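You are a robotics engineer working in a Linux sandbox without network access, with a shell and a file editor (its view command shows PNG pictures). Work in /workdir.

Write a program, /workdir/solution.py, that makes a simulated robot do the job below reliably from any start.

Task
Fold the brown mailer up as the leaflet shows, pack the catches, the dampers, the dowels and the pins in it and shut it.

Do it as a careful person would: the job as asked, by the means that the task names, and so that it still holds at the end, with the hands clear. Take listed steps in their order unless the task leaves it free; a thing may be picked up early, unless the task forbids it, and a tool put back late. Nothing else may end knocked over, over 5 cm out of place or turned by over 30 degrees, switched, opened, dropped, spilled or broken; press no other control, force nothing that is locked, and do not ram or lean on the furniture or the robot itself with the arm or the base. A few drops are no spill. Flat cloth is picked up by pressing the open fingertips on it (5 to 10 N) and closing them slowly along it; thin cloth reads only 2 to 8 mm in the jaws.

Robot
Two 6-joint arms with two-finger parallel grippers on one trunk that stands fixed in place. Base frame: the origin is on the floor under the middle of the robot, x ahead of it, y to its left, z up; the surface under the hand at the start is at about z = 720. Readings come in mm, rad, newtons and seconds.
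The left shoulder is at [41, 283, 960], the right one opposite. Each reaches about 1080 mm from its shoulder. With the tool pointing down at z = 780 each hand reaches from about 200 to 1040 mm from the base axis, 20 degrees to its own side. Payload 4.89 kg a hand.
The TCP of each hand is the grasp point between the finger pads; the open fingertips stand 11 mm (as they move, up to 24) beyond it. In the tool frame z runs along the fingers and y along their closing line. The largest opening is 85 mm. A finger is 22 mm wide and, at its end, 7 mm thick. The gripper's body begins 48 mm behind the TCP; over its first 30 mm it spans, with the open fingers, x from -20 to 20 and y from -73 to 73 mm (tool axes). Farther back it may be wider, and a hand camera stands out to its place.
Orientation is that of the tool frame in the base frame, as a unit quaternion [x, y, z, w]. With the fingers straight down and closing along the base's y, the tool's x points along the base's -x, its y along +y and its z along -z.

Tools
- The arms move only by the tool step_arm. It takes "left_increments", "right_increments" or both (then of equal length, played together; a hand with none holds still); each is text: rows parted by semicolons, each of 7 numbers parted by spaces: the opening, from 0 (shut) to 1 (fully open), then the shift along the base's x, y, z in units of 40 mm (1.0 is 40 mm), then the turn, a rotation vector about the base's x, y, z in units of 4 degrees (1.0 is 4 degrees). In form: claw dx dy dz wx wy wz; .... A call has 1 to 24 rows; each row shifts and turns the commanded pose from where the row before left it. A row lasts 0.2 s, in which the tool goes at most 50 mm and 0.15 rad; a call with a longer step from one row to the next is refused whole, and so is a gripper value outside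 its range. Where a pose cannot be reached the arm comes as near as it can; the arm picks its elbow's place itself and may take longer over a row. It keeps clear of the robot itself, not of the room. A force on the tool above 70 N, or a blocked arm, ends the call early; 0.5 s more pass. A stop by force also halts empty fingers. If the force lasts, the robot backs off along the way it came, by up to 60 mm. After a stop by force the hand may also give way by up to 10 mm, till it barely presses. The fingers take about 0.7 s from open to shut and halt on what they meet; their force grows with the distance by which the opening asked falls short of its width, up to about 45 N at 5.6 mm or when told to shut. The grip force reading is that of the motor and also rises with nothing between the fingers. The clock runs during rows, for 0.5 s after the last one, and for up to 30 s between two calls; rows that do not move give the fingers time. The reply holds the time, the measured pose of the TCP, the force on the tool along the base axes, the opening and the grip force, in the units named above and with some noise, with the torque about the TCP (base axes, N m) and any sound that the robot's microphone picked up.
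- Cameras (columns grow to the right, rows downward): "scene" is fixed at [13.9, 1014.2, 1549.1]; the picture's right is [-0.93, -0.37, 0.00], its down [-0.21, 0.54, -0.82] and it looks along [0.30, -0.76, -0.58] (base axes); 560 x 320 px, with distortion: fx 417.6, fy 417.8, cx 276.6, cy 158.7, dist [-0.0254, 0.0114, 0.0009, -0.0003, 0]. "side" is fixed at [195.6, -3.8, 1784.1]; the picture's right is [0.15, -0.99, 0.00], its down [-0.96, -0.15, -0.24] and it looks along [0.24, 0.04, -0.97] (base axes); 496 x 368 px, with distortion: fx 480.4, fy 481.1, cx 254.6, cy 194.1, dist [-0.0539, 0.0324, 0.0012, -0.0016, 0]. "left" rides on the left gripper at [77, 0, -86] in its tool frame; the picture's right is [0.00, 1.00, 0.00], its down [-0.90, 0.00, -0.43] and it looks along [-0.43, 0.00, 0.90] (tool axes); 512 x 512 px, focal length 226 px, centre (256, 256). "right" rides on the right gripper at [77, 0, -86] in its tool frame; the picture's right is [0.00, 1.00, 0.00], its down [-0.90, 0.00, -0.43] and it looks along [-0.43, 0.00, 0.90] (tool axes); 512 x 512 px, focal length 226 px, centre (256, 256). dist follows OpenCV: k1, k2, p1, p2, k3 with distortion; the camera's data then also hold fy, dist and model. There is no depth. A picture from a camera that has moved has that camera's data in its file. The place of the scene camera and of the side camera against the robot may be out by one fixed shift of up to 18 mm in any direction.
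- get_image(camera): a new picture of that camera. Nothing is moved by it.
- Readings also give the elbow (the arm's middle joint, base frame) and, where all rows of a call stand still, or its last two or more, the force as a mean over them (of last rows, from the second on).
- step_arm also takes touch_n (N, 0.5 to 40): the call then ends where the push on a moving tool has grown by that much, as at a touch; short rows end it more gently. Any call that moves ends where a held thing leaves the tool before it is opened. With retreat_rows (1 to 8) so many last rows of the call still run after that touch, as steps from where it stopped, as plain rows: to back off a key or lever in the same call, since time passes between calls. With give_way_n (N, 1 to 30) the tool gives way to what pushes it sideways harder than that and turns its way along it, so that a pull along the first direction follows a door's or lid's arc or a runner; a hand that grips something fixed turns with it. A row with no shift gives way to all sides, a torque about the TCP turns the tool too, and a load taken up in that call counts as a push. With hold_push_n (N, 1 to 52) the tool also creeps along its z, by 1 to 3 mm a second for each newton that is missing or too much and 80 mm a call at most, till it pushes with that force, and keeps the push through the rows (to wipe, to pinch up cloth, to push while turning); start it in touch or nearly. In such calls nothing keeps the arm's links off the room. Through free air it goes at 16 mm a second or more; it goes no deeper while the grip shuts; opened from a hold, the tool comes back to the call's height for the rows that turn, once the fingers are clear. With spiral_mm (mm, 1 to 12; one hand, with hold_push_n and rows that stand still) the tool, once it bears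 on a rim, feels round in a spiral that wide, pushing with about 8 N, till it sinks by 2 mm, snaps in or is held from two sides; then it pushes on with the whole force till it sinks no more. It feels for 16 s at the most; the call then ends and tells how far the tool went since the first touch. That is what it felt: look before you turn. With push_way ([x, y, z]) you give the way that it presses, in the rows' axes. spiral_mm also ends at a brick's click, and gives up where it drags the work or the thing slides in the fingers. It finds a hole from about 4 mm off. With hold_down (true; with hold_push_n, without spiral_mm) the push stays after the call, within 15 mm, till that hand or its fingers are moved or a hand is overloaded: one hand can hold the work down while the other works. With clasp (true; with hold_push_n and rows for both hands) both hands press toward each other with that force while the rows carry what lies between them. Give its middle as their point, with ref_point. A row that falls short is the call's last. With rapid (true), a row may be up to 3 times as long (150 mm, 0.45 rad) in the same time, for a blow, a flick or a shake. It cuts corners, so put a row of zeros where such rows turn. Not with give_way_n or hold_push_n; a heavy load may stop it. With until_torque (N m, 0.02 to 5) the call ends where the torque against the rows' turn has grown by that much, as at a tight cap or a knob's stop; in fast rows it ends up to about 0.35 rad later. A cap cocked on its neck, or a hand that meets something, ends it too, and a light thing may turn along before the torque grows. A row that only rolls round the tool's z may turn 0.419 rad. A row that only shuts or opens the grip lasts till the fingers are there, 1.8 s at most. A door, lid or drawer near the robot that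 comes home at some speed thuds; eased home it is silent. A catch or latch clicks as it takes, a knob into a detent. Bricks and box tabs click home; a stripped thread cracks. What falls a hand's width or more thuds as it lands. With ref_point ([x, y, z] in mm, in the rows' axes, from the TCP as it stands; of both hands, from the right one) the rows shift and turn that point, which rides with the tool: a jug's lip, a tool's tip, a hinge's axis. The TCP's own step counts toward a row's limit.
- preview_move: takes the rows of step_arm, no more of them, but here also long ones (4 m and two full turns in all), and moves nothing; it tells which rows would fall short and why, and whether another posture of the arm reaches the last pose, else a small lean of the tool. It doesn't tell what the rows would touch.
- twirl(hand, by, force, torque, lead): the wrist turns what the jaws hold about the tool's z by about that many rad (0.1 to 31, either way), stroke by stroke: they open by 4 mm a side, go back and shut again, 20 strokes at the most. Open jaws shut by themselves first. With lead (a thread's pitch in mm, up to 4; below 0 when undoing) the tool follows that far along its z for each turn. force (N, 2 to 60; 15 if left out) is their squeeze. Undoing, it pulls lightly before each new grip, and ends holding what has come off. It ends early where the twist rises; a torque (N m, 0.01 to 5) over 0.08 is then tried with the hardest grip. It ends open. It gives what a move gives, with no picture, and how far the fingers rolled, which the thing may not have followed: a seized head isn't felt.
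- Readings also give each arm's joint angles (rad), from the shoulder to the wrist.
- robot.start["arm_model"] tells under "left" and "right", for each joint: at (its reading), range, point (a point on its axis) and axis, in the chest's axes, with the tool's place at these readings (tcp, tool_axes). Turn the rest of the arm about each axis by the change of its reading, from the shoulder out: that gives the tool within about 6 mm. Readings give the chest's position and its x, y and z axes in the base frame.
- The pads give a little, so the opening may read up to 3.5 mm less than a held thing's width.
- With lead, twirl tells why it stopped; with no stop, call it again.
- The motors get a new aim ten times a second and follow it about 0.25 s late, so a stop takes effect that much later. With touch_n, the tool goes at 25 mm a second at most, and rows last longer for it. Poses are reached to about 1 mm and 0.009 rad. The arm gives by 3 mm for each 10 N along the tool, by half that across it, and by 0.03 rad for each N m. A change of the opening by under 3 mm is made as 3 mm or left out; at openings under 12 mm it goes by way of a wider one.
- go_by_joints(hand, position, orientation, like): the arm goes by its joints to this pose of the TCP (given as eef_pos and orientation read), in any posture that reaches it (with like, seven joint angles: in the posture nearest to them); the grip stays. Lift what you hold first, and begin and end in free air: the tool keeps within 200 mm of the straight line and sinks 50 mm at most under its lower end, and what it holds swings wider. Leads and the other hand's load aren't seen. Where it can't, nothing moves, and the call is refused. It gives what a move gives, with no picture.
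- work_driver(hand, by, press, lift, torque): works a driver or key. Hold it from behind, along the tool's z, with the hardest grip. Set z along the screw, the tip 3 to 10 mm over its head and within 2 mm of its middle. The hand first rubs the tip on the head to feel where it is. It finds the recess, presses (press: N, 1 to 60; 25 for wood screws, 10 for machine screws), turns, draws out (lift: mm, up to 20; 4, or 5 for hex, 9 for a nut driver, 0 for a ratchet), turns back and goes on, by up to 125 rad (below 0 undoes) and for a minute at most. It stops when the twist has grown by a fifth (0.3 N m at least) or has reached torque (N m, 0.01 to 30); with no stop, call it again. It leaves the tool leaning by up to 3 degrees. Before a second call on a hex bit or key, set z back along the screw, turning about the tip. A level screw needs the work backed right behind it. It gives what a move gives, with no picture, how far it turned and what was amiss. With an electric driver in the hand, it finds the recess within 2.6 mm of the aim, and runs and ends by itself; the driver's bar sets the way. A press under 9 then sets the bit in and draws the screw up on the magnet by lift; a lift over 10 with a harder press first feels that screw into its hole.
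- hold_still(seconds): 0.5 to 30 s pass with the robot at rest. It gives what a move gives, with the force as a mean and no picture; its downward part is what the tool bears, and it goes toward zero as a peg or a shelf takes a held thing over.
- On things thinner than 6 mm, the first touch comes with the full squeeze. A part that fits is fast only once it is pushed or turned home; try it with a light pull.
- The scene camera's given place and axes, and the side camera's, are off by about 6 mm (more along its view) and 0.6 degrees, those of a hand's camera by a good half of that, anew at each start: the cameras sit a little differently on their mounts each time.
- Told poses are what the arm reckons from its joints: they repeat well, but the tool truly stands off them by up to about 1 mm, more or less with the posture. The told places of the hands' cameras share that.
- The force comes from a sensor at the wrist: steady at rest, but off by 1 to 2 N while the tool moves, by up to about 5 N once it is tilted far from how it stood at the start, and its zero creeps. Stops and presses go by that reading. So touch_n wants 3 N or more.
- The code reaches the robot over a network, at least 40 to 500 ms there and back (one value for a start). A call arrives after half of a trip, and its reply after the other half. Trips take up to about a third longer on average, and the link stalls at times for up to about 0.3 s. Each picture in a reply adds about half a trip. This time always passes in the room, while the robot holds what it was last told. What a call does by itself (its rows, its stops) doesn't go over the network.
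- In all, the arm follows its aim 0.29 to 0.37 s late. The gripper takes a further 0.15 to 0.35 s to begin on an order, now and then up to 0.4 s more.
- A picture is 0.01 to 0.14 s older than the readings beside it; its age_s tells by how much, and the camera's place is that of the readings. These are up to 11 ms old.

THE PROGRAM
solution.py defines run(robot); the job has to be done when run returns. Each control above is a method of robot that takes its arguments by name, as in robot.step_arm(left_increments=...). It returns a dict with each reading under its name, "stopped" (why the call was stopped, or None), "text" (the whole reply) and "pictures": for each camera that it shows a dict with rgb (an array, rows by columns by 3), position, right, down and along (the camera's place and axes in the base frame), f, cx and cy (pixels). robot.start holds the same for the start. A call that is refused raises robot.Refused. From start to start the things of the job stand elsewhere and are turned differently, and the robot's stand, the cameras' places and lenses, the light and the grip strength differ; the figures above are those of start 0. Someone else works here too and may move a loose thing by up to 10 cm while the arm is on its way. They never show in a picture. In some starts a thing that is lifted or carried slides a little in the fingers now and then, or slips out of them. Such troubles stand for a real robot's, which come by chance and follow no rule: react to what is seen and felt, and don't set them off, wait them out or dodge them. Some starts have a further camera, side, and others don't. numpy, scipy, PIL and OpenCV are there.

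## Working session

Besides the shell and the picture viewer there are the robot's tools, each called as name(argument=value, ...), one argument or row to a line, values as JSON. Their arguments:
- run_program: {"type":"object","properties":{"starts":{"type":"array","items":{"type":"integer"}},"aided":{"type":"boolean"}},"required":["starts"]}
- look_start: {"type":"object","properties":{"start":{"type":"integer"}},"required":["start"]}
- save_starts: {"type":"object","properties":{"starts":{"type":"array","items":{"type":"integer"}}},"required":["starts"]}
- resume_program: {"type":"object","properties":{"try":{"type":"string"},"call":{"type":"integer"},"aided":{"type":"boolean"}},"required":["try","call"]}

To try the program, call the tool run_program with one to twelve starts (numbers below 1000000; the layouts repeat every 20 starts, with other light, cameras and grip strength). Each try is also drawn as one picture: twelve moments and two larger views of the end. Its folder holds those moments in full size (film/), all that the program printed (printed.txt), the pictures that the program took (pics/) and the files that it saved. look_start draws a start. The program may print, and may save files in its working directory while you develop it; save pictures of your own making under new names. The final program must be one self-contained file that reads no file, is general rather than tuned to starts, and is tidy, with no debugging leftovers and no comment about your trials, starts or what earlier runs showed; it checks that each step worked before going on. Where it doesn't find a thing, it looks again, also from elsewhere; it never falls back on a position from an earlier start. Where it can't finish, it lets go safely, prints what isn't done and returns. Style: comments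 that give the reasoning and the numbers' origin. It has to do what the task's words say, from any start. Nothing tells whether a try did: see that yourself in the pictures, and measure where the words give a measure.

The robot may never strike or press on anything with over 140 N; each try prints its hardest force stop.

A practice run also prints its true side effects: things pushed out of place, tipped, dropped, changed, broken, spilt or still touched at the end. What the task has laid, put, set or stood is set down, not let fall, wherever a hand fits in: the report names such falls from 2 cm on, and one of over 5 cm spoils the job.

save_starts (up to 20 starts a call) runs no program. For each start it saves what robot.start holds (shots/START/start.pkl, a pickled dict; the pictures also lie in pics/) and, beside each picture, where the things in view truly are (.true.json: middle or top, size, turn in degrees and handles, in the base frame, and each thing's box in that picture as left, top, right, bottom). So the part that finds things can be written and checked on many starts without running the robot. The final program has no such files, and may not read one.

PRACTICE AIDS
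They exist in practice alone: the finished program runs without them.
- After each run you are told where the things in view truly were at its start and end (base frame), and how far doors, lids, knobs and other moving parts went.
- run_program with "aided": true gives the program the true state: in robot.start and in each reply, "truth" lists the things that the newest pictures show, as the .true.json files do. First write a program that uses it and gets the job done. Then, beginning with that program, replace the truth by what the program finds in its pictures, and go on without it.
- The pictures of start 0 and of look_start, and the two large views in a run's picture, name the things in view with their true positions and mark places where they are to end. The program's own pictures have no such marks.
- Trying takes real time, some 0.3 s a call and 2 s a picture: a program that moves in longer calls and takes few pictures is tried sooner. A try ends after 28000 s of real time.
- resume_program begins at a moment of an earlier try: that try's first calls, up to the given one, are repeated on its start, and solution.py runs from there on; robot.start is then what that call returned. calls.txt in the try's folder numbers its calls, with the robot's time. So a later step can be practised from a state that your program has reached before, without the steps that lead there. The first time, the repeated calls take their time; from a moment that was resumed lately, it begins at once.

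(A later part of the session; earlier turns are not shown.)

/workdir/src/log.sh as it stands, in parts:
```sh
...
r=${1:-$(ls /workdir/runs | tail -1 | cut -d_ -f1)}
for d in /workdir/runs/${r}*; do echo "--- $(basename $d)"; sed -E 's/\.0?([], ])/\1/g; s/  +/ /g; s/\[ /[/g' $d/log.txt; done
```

```bash
cd /workdir; cat dev/lib.py | sed -n 1,200p; cat dev/main.py; cat dev/v.py; ls runs | tail -20
```

```text
import math
import re

import cv2
import numpy as np
from scipy.spatial.transform import Rotation

TABLE = 720.0
BOARD = 2.7


def sin(a): return math.sin(math.radians(a))
def cos(a): return math.cos(math.radians(a))
def vec(*a): return np.array(a, float)
def turn_z(a): return Rotation.from_rotvec([0, 0, math.radians(a)]).as_matrix()


def attitude(spin, lean_x, lean_y):
    upright = np.column_stack([(cos(spin), sin(spin), 0), (sin(spin), -cos(spin), 0), (0, 0, -1)])
    return Rotation.from_rotvec(np.radians([-lean_y, lean_x, 0])).as_matrix() @ upright


def reach(w):
    return 24 - 56.7 + math.sqrt(57 ** 2 - (w / 2 - 6) ** 2)


class Frame:
    def __init__(self, x, y, yaw):
        self.origin, self.yaw, self.R = vec(x, y, TABLE), yaw, turn_z(yaw)

    def out(self, p): return self.origin + np.asarray(p, float) @ self.R.T
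    def into(self, p): return (np.asarray(p, float) - self.origin) @ self.R


class Hand:
    def __init__(self, rig, name):
        self.rig, self.name, self.path = rig, name, []
        self.angles = vec(180, 0, 0)
        self.w = self.width
        self.off = vec(0, 0, 24)
        self.zero = np.zeros(3)
        self.grey, self.mount = None, np.zeros(6)
        self.resync()

    @property
    def width(self): return self.rig.last[self.name + '_width']

    def pose(self):
        r = self.rig.last
        return vec(*r[self.name + '_eef_pos']), Rotation.from_quat(r[self.name + '_orientation']).as_matrix()

    def balls(self, whole):
        """Balls that cover the fingers or, for the other hand's camera, the whole hand and the forearm."""
        p, R = self.pose()
        half, tip = self.width / 2, reach(self.width)
        rods = [((0, 0, -62), (0, 0, -70), 26)]
        for s in (-1, 1):
            rods += [((0, s * (half + 6), tip - 5), (0, s * (half + 6), tip - 38), 15),
                     ((0, s * (half + 14), tip - 46), (0, s * 46, -64), 22),
                     ((0, s * half, tip - 42), (0, s * 13, -60), 21)]
        if whole:
            elbow = (self.rig.last[self.name + '_elbow'] - p) @ R
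            rods += [((-30, 0, -102), (82, 0, -102), 32), ((0, 0, -120), (0, 0, -300), 58), ((0, 0, -310), elbow, 110)]
        return [(p + R @ middle, r) for a, b, r in rods for middle in np.linspace(a, b, int(2 * math.dist(a, b) / r) + 2)]

    def resync(self):
        self.p, self.R = self.sent = self.pose()
        self.read_angles()
        return self

    def read_angles(self):
        axis = np.cross([0, 0, 1], -self.R[:, 2])
        tilt = math.atan2(np.linalg.norm(axis), -self.R[2, 2])
        axis *= tilt / max(np.linalg.norm(axis), 1e-9)
        x = Rotation.from_rotvec(-axis).apply(self.R[:, 0])
        spin = math.degrees(math.atan2(x[1], x[0]))
        spin += 360 * round((self.angles[0] - spin) / 360)
        self.angles = vec(spin, math.degrees(axis[1]), -math.degrees(axis[0]))

    def step(self, p, R, w):
        self.p, self.R = p, R
        self.path.append((p, R, w))

    def to(self, frame, point, spin=None, lean=None, w=None, off=None, speed=150, rate=35, steps=None):
        w0 = self.w
        if w is not None: self.w = w
        if off is not None: self.off = vec(*off)
        goal = self.angles.copy()
        if spin is not None: goal[0] = (spin + frame.yaw) % 360
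        if lean is not None: goal[1:] = frame.R[:2, :2] @ lean
        a, b, start = self.p + self.R @ self.off, frame.out(point), self.angles
        swing = abs(goal[0] - start[0]) + np.linalg.norm(goal[1:] - start[1:])
        n = steps or max(1, math.ceil(np.linalg.norm(b - a) / (0.2 * speed) - 1e-6), math.ceil(swing / (0.2 * rate) - 1e-6))
        for k in range(1, n + 1):
            R = attitude(*(start + (goal - start) * k / n))
            self.step(a + (b - a) * k / n - R @ self.off, R, w0 + (self.w - w0) * k / n if steps else self.w)
        self.angles = goal
        return self

    def swing(self, frame, pivot, turn, rate=20):
        pivot, turn, p, R = frame.out(pivot), frame.R @ turn, self.p, self.R
        n = max(1, math.ceil(np.linalg.norm(turn) / (0.2 * rate)))
        for k in range(1, n + 1):
            part = Rotation.from_rotvec(turn * k / n, degrees=True).as_matrix()
            self.step(pivot + part @ (p - pivot), part @ R, self.w)
        self.read_angles()
        return self

    def by(self, frame, d, **kw):
        if kw.get('off') is not None: self.off = vec(*kw['off'])
        return self.to(frame, self.aim(frame) + d, **kw)

    def wait(self, n=2, w=None):
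        if w is not None: self.w = w
        self.path += [(self.p, self.R, self.w)] * n
        return self

    def run(self, **options):
        self.rig.run(**options)
        return self

    def settle(self): return self.wait(2).run().resync()

    def rows(self, poses):
        text = []
        for p, R, w in poses:
            shift = np.round((p - self.sent[0]) / 40, 3)
            twist = np.round(Rotation.from_matrix(R @ self.sent[1].T).as_rotvec(degrees=True) / 4, 3)
            self.sent = self.sent[0] + shift * 40, Rotation.from_rotvec(twist * 4, degrees=True).as_matrix() @ self.sent[1]
            text.append(' '.join('%.3f' % v for v in (min(w / 85, 1), *shift, *twist)))
        return '; '.join(text)

    def aim(self, frame): return frame.into(self.p + self.R @ self.off)

    def at(self, frame):
        p, R = self.pose()
        return frame.into(p + R @ self.off)

    def raw_force(self):
        r = self.rig.last
        return vec(*r.get(self.name + '_mean force', r[self.name + '_ft_force']))

    def tare(self):
        self.zero = self.raw_force()
        return self

    def force(self, frame): return (self.raw_force() - self.zero) @ frame.R


class Rig:
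    def __init__(self, robot):
        self.robot, self.last = robot, robot.start
        self.left, self.right = Hand(self, 'left'), Hand(self, 'right')

    def run(self, **options):
        hands = [h for h in (self.left, self.right) if h.path]
        n = max(len(h.path) for h in hands)
        paths = {h: h.wait(n - len(h.path)).path for h in hands}
        for h in hands: h.path = []
        i = 0
        while i < n:
            self.last = self.robot.step_arm(**{h.name + '_increments': h.rows(paths[h][i:i + 24]) for h in hands}, **options)
            note(self.last)
            why = self.last['stopped']
            if why and 'left the tool' in why:
                i += int(re.search(r'in row (\d+)', self.last['text']).group(1)) - 1
                for h in hands: h.sent = h.pose()
            elif why or 'now the measured' in self.last['text']:
                for h in hands: h.resync()
                return False
            else:
                i += 24
        return True
import pickle
def run(robot):
    rig = Rig(robot); L, R = rig.left, rig.right
    W = Frame(0, 0, 0); out = []
    for x, turn in ((450, 0), (660, 90)):
        for h, s in ((L, 1), (R, -1)): h.to(W, (x, s * 220, 340), 180 - s * turn, (0, 0), w=85, off=(0, 0, 0), speed=220, rate=40).wait(2)
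        rig.run()
        for h in (L, R): out.append((h.name, robot.get_image(camera=h.name)['pictures'][h.name], {k: v for k, v in rig.last.items() if k != 'pictures'}))
    pickle.dump(out, open('survey.pkl', 'wb'))
    if abs(robot.start['left_eef_pos'][0] - 575.9) > .2: return
    R.to(W, (500, -300, 150), 180, (0, 0)).settle()
    def ok(x, y, spin, lean):
        keep = R.p, R.R, R.angles.copy(), R.sent
        R.to(W, (x, y, 8), spin, lean, off=(0, 0, 20), steps=6); rows = R.rows(R.path); R.path = []
        R.p, R.R, R.angles, R.sent = keep
        return robot.preview_move(right_increments=rows)
    r = ok(390, -317, 179, (-15, 0)); print({k: v for k, v in r.items() if k != 'pictures'})
    r = ok(500, -317, 179, (-15, 0)); print({k: v for k, v in r.items() if k != 'pictures'})
    good = r['text']
    for spin, lean in ((180, (-15, 0)), (180, (0, 0)), (180, (15, 0)), (100, (0, 0)), (260, (0, 0))):
        row = []
        for y in (-150, -250, -350, -450):
            lo, hi = 240, 480
            for _ in range(4):
                m = (lo + hi) / 2
                if 'short' in ok(m, y, spin, lean)['text'].replace(good, ''): lo = m
                else: hi = m
            row.append(hi)
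        print(spin, lean, row)
import cv2,sys,glob,numpy as np
# v.py run file[:x0,y0,x1,y1] ... -> /tmp/v.png, each tile 400 high
d=sorted(glob.glob('/workdir/runs/%s*'%sys.argv[1]))[-1]; T=[]
import os; H=int(os.environ.get('H',400)); N=int(os.environ.get('N',3))
for a in sys.argv[2:]:
    n,_,c=a.partition(':'); im=cv2.imread(sorted(glob.glob(d+'/pics/%s*.png'%n))[0])
    if c: x0,y0,x1,y1=map(int,c.split(',')); im=im[y0:y1,x0:x1]
    T.append(cv2.resize(im,(int(im.shape[1]*H/im.shape[0]),H),interpolation=cv2.INTER_CUBIC))
rows=[np.hstack(T[i:i+N]) for i in range(0,len(T),N)]; W=max(r.shape[1] for r in rows)
cv2.imwrite('/tmp/v.png',np.vstack([np.pad(r,((0,0),(0,W-r.shape[1]),(0,0))) for r in rows]))
026_start15
027_start15
028_start15
029_start15
030_start15
031_start15
032_start15
033_start15
034_start15
035_start15
036_start15
037_start15
038_start15
039_start15
040_start15
041_start15
042_start15
043_start0
043_start12
043_start7
```

```bash
cd /workdir; cat dev/off.py; ls runs/042*; tail -30 runs/042*/calls.txt | cut -c1-200; grep -rh "touch" runs/*/log.txt runs/*/printed.txt 2>/dev/null | cut -c1-260 | head -8
```

```text
# offline harness
import pickle,glob,time,sys,json
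exec(open('/workdir/dev/lib.py').read()+open('/workdir/dev/see.py').read())
import os
if os.path.exists('/workdir/dev/see2.py'): exec(open('/workdir/dev/see2.py').read())
np.set_printoptions(suppress=True, precision=2, linewidth=200)
sys.path.insert(0,'/workdir/dev'); from lay import things
class Fake:
    def __init__(s,start): s.start=start
def load_shots(recs):
    rig=Rig(Fake(recs[0][2])); out=[]
    for name,pic,last in recs:
        rig.last=last; sh=Shot(getattr(rig,name),pic,(rig.left,rig.right)); sh.rgb=pic['rgb']; out.append(sh)
    return rig,out
def survey(tag): return load_shots(pickle.load(open(sorted(glob.glob('/workdir/runs/%s/survey.pkl'%tag))[-1],'rb')))
def start_shots(s):
    st=pickle.load(open('/workdir/shots/%d/start.pkl'%s,'rb')); return load_shots([(n,st['pictures'][n],st) for n in('left','right')])
def draw(sh,shape,state,image=None,Z=2,span=3):
    im=cv2.resize(sh.rgb,None,fx=Z,fy=Z,interpolation=cv2.INTER_CUBIC); hid=cv2.resize((~sh.seen).astype('u1'),None,fx=Z,fy=Z,interpolation=0)>0
    im[hid]=im[hid]*.6+(0,0,70)
    for o in shape.outlines(state): cv2.polylines(im,[np.round(16*((np.clip(sh.project(o),-2000,2000)+.5)*Z-.5)).astype('i4')],True,(0,255,255),1,cv2.LINE_AA,4)
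    return im
def true_pose(T):
    # least squares over all listed panel pivots/centres that are fixed to the floor or flat
    m=T['brown mailer']; return m['centre'][0],m['centre'][1],m['yaw']
def show(ims,n=3,H=None):
    if H: ims=[cv2.resize(i,(i.shape[1]*H//i.shape[0],H),interpolation=cv2.INTER_AREA) for i in ims]
    rows=[np.hstack(ims[i:i+n]) for i in range(0,len(ims),n)]; W=max(r.shape[1] for r in rows)
    cv2.imwrite('/tmp/v.png',np.vstack([np.pad(r,((0,0),(0,W-r.shape[1]),(0,0))) for r in rows])[:,:,::-1])
_PTS=pickle.load(open('/workdir/dev/truthpts.pkl','rb'))
def true_pose(T):
    a=[];b=[]
    for n,t in T.items():
        if n.startswith('brown mailer'):
            for k,p in (('centre',t.get('centre')),('pivot',t.get('pivot')),('h',t.get('handles',[None])[0])):
                if p and (n[13:],k) in _PTS: a.append(complex(*_PTS[n[13:],k])); b.append(complex(*p[:2]))
    a=np.array(a);b=np.array(b); r=((b-b.mean())*np.conj(a-a.mean())).sum(); r/=abs(r); o=b.mean()-r*a.mean()
    return round(float(o.real),1),round(float(o.imag),1),round(float(np.degrees(np.angle(r))),2)
calls.txt
film
film.png
log.txt
pics
printed.txt
solution.py
255 529.5 s get_image
256 529.8 s get_image
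257 532.4 s step_arm
258 532.6 s get_image
259 533.0 s get_image
260 535.5 s step_arm
261 535.7 s get_image
262 536.1 s get_image
263 539.6 s step_arm
264 540.6 s step_arm
265 540.9 s get_image
266 541.2 s get_image
267 543.4 s step_arm
268 543.6 s get_image
269 543.9 s get_image
270 546.1 s step_arm
271 546.3 s get_image
272 546.6 s get_image
273 550.8 s step_arm
274 551.0 s get_image
275 551.3 s get_image
276 553.3 s step_arm
277 553.5 s get_image
278 553.9 s get_image
279 556.8 s step_arm
280 557.0 s get_image
281 557.4 s get_image
282 562.7 s step_arm
283 562.9 s get_image
284 563.3 s get_image
```

```bash
cd /workdir; for r in 026 027 028 029 032 033 034 035 038 039 040 041 042; do echo "## $r"; sed -n '/^def run(robot)/,$p' runs/${r}_start15/solution.py | cut -c1-250; head -3 runs/${r}_start15/calls.txt | cut -c1-100 | head -1; done; grep -rh -i "touch" runs/0[0-2]*/printed.txt runs/0[0-2]*/log.txt 2>/dev/null | cut -c1-260 | head -8
```

```text
## 026
def run(robot):
    rig = Rig(robot); L, R = rig.left, rig.right
    X = true_box(truth(robot.start))
    lift_front(rig, X)
1 4.6 s step_arm
## 027
def run(robot):
    rig = Rig(robot); L, R = rig.left, rig.right
    X = Frame(435, 15, -97)
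    L.angles[0] = 83; R.angles[0] = 263; L.resync(); R.resync(); L.off = vec(*TIP); L.w = 0
    fold_back(rig, X, -100)
1 4.6 s step_arm
## 028
def run(robot):
    rig = Rig(robot); L, R = rig.left, rig.right
    X = Frame(435, 15, -97); X1 = Frame(440, 20, -90)
    L.angles[0] = 83; R.angles[0] = 263; L.resync(); R.resync(); L.off = vec(*TIP); L.w = 0
    fold_back(rig, X, -20)
    fold_front(rig, X, -20 + 60, X1) if 0 else None
    R.wait(5, w=0).to(X, (25, 54, 1.5), speed=60).wait(3, w=16)
    fold_front(rig, X, 54, X1)
    fold_ears(rig, X1, L, -1)
    pinch_front(rig, X1, L, -1); let_go(X1, R, 1)
    fold_ears(rig, X1, R, 1)
    R.to(X1, (330, -20, 260), -90, (0, 0)).run()
    rock(rig, X1, L, -1)
1 4.6 s step_arm
## 029
def run(robot):
    rig = Rig(robot); L, R = rig.left, rig.right
    X = Frame(435, 15, -97); X1 = Frame(440, 20, -90)
    L.angles[0] = 83; R.angles[0] = 263; L.resync(); R.resync(); L.off = vec(*TIP); L.w = 0
    fold_back(rig, X, -20)
    R.wait(5, w=0).to(X, (25, 54, 1.5), speed=60).wait(3, w=16)
    fold_front(rig, X, 54, X1)
    X1 = true_box(SEEN)
    fold_ears(rig, X1, L, -1)
    let_go(X1, R, 1); pinch_front(rig, X1, L, -1)
    peek(rig, '', ('side', 'right')); X1 = true_box(SEEN)
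    fold_ears(rig, X1, R, 1)
    roll_side(rig, X1, L, R, 1)
1 4.6 s step_arm
## 032
def run(robot):
    rig = Rig(robot); L, R = rig.left, rig.right
    X = Frame(437, 16, -90)
    L.angles[0] = 180; R.angles[0] = 270; L.resync(); R.resync(); L.off = vec(*KNOB); R.w = 0; L.w = 0
    roll_side(rig, X, L, -1, R)
    L.wait(4, w=26).by(X, (0, 0, 70)).wait(1).run(); peek(rig, 'done', ('side', 'left', 'scene'))
1 4.6 s step_arm
## 033
def run(robot):
    rig = Rig(robot); L, R = rig.left, rig.right
    X = Frame(440, 18, -90)
    L.angles[0] = 90; R.angles[0] = 180; L.resync(); R.resync(); R.off = vec(*KNOB); R.w = 0; L.w = 0
    raise_side(rig, X, L, R, 1)
    let_go(X, L, -1); pinch_front(rig, X, R, 1)
    raise_side(rig, X, R, L, -1)
    pinch_lid(rig, X, L, -1, 63)
    let_go(X, R, 1); peek(rig, 'free', ('side', 'right'))
    roll_side(rig, X, R, 1, L)
    R.wait(4, w=26).by(X, (0, 0, 70)).wait(1).run(); peek(rig, 'done', ('side', 'right', 'scene'))
1 4.6 s step_arm
## 034
def run(robot):
    rig = Rig(robot); L, R = rig.left, rig.right
    X = Frame(440, 17, -90)
    L.angles[0] = 90; R.angles[0] = 180; L.resync(); R.resync(); R.off = vec(*KNOB); R.w = 36; L.w = 0
    roll_side(rig, X, R, 1, L)
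    R.wait(4, w=26).by(X, (0, 0, 70)).wait(1).run(); peek(rig, 'done', ('side', 'right', 'scene'))
1 4.6 s step_arm
## 035
def run(robot):
    rig = Rig(robot); L, R = rig.left, rig.right
    X = Frame(440, 17, -90)
    L.angles[0] = 90; R.angles[0] = 180; L.resync(); R.resync(); R.off = vec(*KNOB); R.w = 36; L.w = 0
    roll_side(rig, X, R, 1, L)
    R.wait(4, w=26).by(X, (0, 0, 70)).wait(1).run(); peek(rig, 'done', ('side', 'right', 'scene'))
1 4.6 s step_arm
## 038
def run(robot):
    rig = Rig(robot); L, R = rig.left, rig.right
    X = Frame(439, 18, -89)
    L.angles[0] = 90; R.angles[0] = 180; L.resync(); R.resync(); R.off = vec(0, 0, 24); R.w = 0; L.w = 0
    L.wait(4, w=40).settle().by(X, (0, 0, 75)).to(X, (-120, -62, 230), lean=(-15, 0)).run(); peek(rig, 'lid free', ('side', 'left'))
    pinch_front(rig, X, L, -1); peek(rig, 'fw', ('side', 'left'))
    press_top(rig, X, R, 1)
    let_go(X, L, -1); pinch_front(rig, X, R, 1); peek(rig, 'fw', ('side', 'left'))
    roll_side(rig, X, L, -1)
    press_top(rig, X, L, -1)
    let_go(X, R, 1); L.to(X, (-260, -20, 200), -90, (0, 0)).run(); peek(rig, 'end', ('side', 'left', 'scene'))
1 4.6 s step_arm
## 039
def run(robot):
    rig = Rig(robot); L, R = rig.left, rig.right
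    X = Frame(438, 18, -89)
    L.angles[0] = 180; R.angles[0] = 180; L.resync(); R.resync()
    at = dict(catches=(494,334,-6), dampers=(599,290,107), dowels=(502,-266,2), pins=(390,-317,-91))
    for n, (length, _, (x, y)) in CARTONS.items():
        h = L if x < 0 else R
        take(h, *at[n], length); put(h, X, x, y, length)
        h.to(X, (260 * np.sign(x), -20, 200), -90, (0, 0), speed=250).run()
        T = peek(rig, n, ('side',)); X = true_box(T); print(X.into(T[n]['centre']), T[n]['yaw'] - X.yaw, T[n]['tilt'])
1 4.6 s step_arm
## 040
def run(robot):
    rig = Rig(robot); L, R = rig.left, rig.right
    X = Frame(438, 18, -89)
    L.angles[0] = 180; R.angles[0] = 180; L.resync(); R.resync()
    at = dict(catches=(494,334,-6), dampers=(599,290,107), dowels=(502,-266,2), pins=(390,-317,-91))
    for n, (length, _, (x, y)) in CARTONS.items():
        h = L if x < 0 else R
        take(h, *at[n], length); put(h, X, x, y, length)
        h.to(X, (260 * np.sign(x), -20, 200), -90, (0, 0), speed=250).run()
        T = peek(rig, n, ('side',)); X = true_box(T); print(X.into(T[n]['centre']), T[n]['yaw'] - X.yaw, T[n]['tilt'])
1 4.6 s step_arm
## 041
def run(robot):
    rig = Rig(robot); L, R = rig.left, rig.right
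    X = Frame(438, 18, -89)
    L.angles[0] = 180; R.angles[0] = 180; L.resync(); R.resync()
    pinch_flap(rig, X, L, -1)
    fold_wing(rig, X, R, 1, 0)
    L.wait(4, w=40).settle().by(X, (-25, 0, 95)).run()
    R.by(X, (0, 0, -1.5)).run()
    fold_flap(rig, X, L, -1)
    L.to(X, (-200, 60, 250))
    fold_wing(rig, X, L, -1, 10)
    free_wing(X, L, -1); free_wing(X, R, 1); rig.run(); peek(rig, 'end', ('side', 'left', 'right'))
1 4.6 s step_arm
## 042
def run(robot):
    rig = Rig(robot); L, R = rig.left, rig.right
    X = Frame(447, 24, -89)
    L.angles[0] = 90; R.angles[0] = 270; L.resync(); R.resync()
    close_lid(rig, X, R, L, -1)
1 4.6 s step_arm
```

```bash
cd /workdir; for r in 026 029 033 035 038 040 041 042; do echo "## $r"; cut -c1-170 runs/${r}_start15/log.txt | sed -E 's/\.0?([], ])/\1/g; s/  +/ /g; s/\[ /[/g' | grep -E "NOTE|^[lr] " | head -24; done; grep -rh -i "touch" runs/0[0-2]*/*.txt 2>/dev/null | grep -v step_arm | cut -c1-260 | head -4
```

```text
## 026
l press aim [14.9 71.3 3.6] at [15.1 72.7 10.6] F [-0.6 -1.1 17.9] w 0.0
r aim [25 -117 1.8] at [25.3 -117.5 2.7] F [-0.4 0.2 1.8] w 60.3
r aim [25 -107.9 1.7] at [25.2 -110.7 2.4] F [-0.4 -7.6 1.6] w 62.1
l aim [14.9 71.3 3.6] at [15.1 72.8 10.7] F [-0.5 -0.5 17.4] w 0.0
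r 2 aim [25 -107.8 9.1] at [25.4 -110.2 8.6] F [0.6 -5.7 -0.9] w 61.5
r 6 aim [25 -105.6 21.9] at [25.3 -108.5 21.8] F [1.3 -7.9 0.2] w 62.1
r 12 aim [25 -100.4 40.5] at [25.5 -104.2 40.5] F [2.3 -11.9 1.2] w 62.9
r 18 aim [25 -93 58.1] at [25 -98 58.4] F [2.3 -13.8 2.8] w 63.5
r 25 aim [25 -84.2 75.9] at [25.4 -89.2 77.5] F [0.9 -14.8 5 ] w 63.5
l aim [14.9 71.3 3.6] at [14.8 73.9 10.3] F [-0.5 2.5 16.8] w 0.0
## 029
r pinch aim [25 -39.5 134.9] at [24.5 -39 135 ] F [0.8 -1.2 2.1] w 2.9
r over aim [25 -20 0.5] at [24.4 -19.5 1.9] F [-0.9 3.1 3.6] w 2.9
r down aim [25 -54 1.3] at [24.3 -53.3 2.3] F [0.2 -0.4 2.5] w 2.9
r over aim [25 -54 0.5] at [24.4 -53.3 1.4] F [0.1 1.5 2.4] w 2.9
r back aim [25 -54 0.5] at [24.2 -53.5 1.1] F [-0.3 0.7 1.7] w 2.9
l pinch aim [-35 -54 21.3] at [-35.1 -53.3 22 ] F [1.5 -0.6 3.1] w 2.9
r aim [109.3 -0 93.3] at [110.1 -0.1 93.2] F [-0.8 3.6 -0.6] w 0.0
r aim [80.5 0 91.5] at [81.4 0.3 90.9] F [-0.6 3 -0.8] w 0.0
r aim [59 0 67.9] at [59.6 0.5 67.9] F [-0.2 0.1 -0 ] w 0.0
r aim [92 0 59] at [92.2 0.6 58.9] F [-0.6 -0 -0 ] w 60.3
r aim [92 0 50] at [92.2 0.4 49.8] F [-0.2 0.3 -0 ] w 60.3
r aim [84 0 50] at [84.9 0.3 49.7] F [0.3 0.1 -0.3] w 36.0
r aim [84 0 30] at [84.9 0.5 29.9] F [-0.3 0.1 0.4] w 36.0
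r aim [91 0 18] at [91.7 0 17.5] F [-0.8 -0 0.4] w 20.0
r aim [94.5 0 18 ] at [95.1 0.5 17.8] F [-0.4 -0.4 0.2] w 7.5
## 033
r pinch aim [35 -54 21.3] at [35 -53.2 22.3] F [-0.7 0.6 2.5] w 2.9
l lid aim [-50 54 149.8] at [-49.9 54.2 151.2] F [-1 1.9 3.1] w 3.2
r aim [82.9 -44 57.4] at [83.4 -44.1 57.5] F [-0.1 0.3 0.6] w 76.0
r aim [76.7 -37 56.5] at [77.3 -37.1 57.2] F [2.6 -1.7 0 ] w 59.7
r aim [77 -37.5 41 ] at [77.7 -37.9 41.1] F [2.1 -2 0.8] w 53.9
r aim [81.9 -42 30 ] at [82.2 -42.6 30.6] F [0.1 -1.1 0.7] w 42.0
r aim [87.2 -38.8 26 ] at [87.4 -38.8 26.4] F [-0.1 -0.7 -0.1] w 36.5
r aim [87.9 -30 24 ] at [88.4 -30.2 24.7] F [-0.4 -0.4 0.1] w 21.5
r aim [94.8 -30 20 ] at [95.4 -29.9 20.5] F [-0.8 0 0.4] w 5.5
r aim [94.8 -30 16 ] at [95.6 -30.3 16.1] F [-0.5 -0.1 0.4] w 5.5
## 035
r aim [82.9 -44 57.4] at [83.1 -44.2 57.7] F [1.4 -0.3 2.3] w 76.3
r aim [76.7 -37 56.5] at [77.9 -37.9 56.5] F [2.8 -1.6 1.8] w 59.7
r aim [77 -37.5 41 ] at [78 -38.2 42.5] F [3.7 -3.7 6.5] w 55.1
NOTE 13 ['stopped in row 22 (right hand): the held thing left the tool; the commanded pose is now the measured one']
r aim [86.4 -36 30 ] at [87.2 -36.1 29.7] F [0.1 -2.1 0.4] w 25.5
r aim [82.5 -36 6 ] at [82.9 -36.5 6.7] F [-0.2 -0.2 4.1] w 34.5
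r aim [89.8 -36 6 ] at [88.3 -36.1 6.3] F [-4.9 -0.5 2.6] w 23.5
r aim [94.8 -36 6 ] at [94.6 -36.3 6.8] F [-2.3 -1 4.8] w 9.6
r aim [94.8 -36 6 ] at [94.4 -36.3 6.8] F [-1.2 -0.3 3 ] w 9.6
## 038
l pinch aim [-35 -54 21.3] at [-34.5 -53.3 22.1] F [0.5 -0.1 0.8] w 3.2
r aim [94.9 -37.1 6.9] at [95.1 -37.1 5.2] F [-0.5 0.1 0.9] w 14.5
NOTE 14 ['heard: click, click']
r aim [94 -10 51] at [93.2 -10 59.2] F [1.2 -3.4 20 ] w 0.0
r aim [94 -10 91] at [94.5 -9.8 90.7] F [-0.2 -0.3 -0.2] w 0.0
r pinch aim [35 -54 21.3] at [35.2 -54.6 21.7] F [-0.8 1.3 1.6] w 2.9
l aim [-87.4 -10 59.9] at [-88 -10.2 59.6] F [-0.6 0.5 2.6] w 58.3
l aim [-79.2 -10 58.5] at [-79.6 -10.2 58.2] F [0 0.1 2.1] w 44.4
l aim [-81.5 -10 41 ] at [-81.9 -10.2 42.3] F [-2.1 0.1 5.4] w 34.8
l aim [-82.5 -10 6 ] at [-83 -10.3 5.7] F [-1.7 -0.1 3.4] w 33.6
l aim [-89.8 -10 6 ] at [-89.3 -10.6 5.5] F [1 0.4 0.1] w 22.9
l aim [-94.8 -10 6 ] at [-94.8 -10.4 6 ] F [-2.7 0.9 0.8] w 9.3
l aim [-94.8 -10 6 ] at [-94.8 -10.4 6 ] F [-2.8 1 0.5] w 9.3
l aim [-94.8 -10 6.2] at [-94.8 -10.4 6.2] F [-0.5 0.5 0.4] w 14.5
NOTE 53 ['heard: click, click']
l aim [-94 -10 51] at [-93.5 -9.3 59 ] F [0.5 -1.7 20.4] w 0.0
l aim [-94 -10 91] at [-94.3 -10 91.2] F [0.3 -0.3 -0.2] w 0.0
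## 040
l put aim [-35 -18 19.5] at [-34.7 -18 19.6] F [-0.2 -0.4 -0.2] w 66.1
l put aim [-33 24 19.5] at [-32.8 24.4 19.4] F [-0 -0.9 0.2] w 69.9
r put aim [40 -18 19.5] at [39.4 -19.5 19.3] F [0.1 -0.4 0.9] w 55.7
NOTE 23 ["right hand out of reach, approached as far as the arm can: row 3 (row 3: the arm would meet the robot's body; short by 8 mm and 0 rad)"]
r put aim [42 24 19.5] at [42 23.5 44.2] F [-0.2 -0.2 0.8] w 48.4
## 041
l flap aim [-10 54 146.5] at [-10.9 54.4 147.8] F [0.6 0.2 3.1] w 2.9
r aim [118 70.7 112 ] at [118.4 71.2 112.4] F [-1.1 7 -0.7] w 40.0
r aim [91.6 45.7 112 ] at [92.9 45.9 111.9] F [2.5 5.7 -1.1] w 41.2
r aim [58 49 112] at [58.3 48.7 112 ] F [0.9 3.8 -0.9] w 40.3
r aim [58 54 112] at [57.7 53 112 ] F [1.5 0.4 -0.5] w 7.5
l aim [0 19 151.7] at [-0 20.1 153.8] F [1.1 0.3 6.3] w 0.0
l aim [-118 70.7 112 ] at [-117.8 70.9 111.6] F [2.8 3.3 1 ] w 39.7
l aim [-91.6 45.7 112 ] at [-92.3 45.4 111.7] F [0.3 2.1 0.3] w 41.2
l aim [-58 49 112] at [-58.2 48.5 111.6] F [1.8 0.1 0.6] w 40.0
l aim [-58 50.3 112 ] at [-58.4 50.4 111.9] F [1.1 1.4 0.4] w 11.3
## 042
r hold aim [96 -30 57] at [95.9 -29.7 61.5] F [-1 -1.7 13.1] w 0.0
l aim [0 42.8 153.4] at [0.4 42.7 153.3] F [0.5 3.2 1 ] w 47.6
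l aim [0 33.2 145.6] at [0.1 33.2 145.9] F [0.6 2.6 2 ] w 40.9
l aim [-0 -0.1 127.5] at [0.4 -0.6 128.6] F [1 1.2 2.5] w 38.3
NOTE 13 ['stopped in row 9 (left hand): the held thing left the tool; the commanded pose is now the measured one']
l aim [0 -22.7 98.6] at [-0.2 -22.6 99 ] F [-1.6 -3.3 5.3] w 37.1
l aim [0 -27.8 87.5] at [0.2 -27.3 88.2] F [-0.5 -3 3.2] w 37.1
l aim [-0 -31.5 77.4] at [-0 -31.2 77.7] F [0.5 -2 3.5] w 37.7
l aim [0 -20.6 61 ] at [0 -19.8 61 ] F [0.4 -0.7 2.8] w 35.7
l aim [0 -20.6 58.5] at [0.2 -19.8 59.4] F [-0.4 -0.8 4.7] w 35.7
l aim [0 -20.6 118.5] at [0.1 -20 118.1] F [0.5 0.2 -0.4] w 35.7
l aim [0 -20.6 118.5] at [0.1 -20 118.1] F [0.5 0.3 -0.8] w 35.7
```

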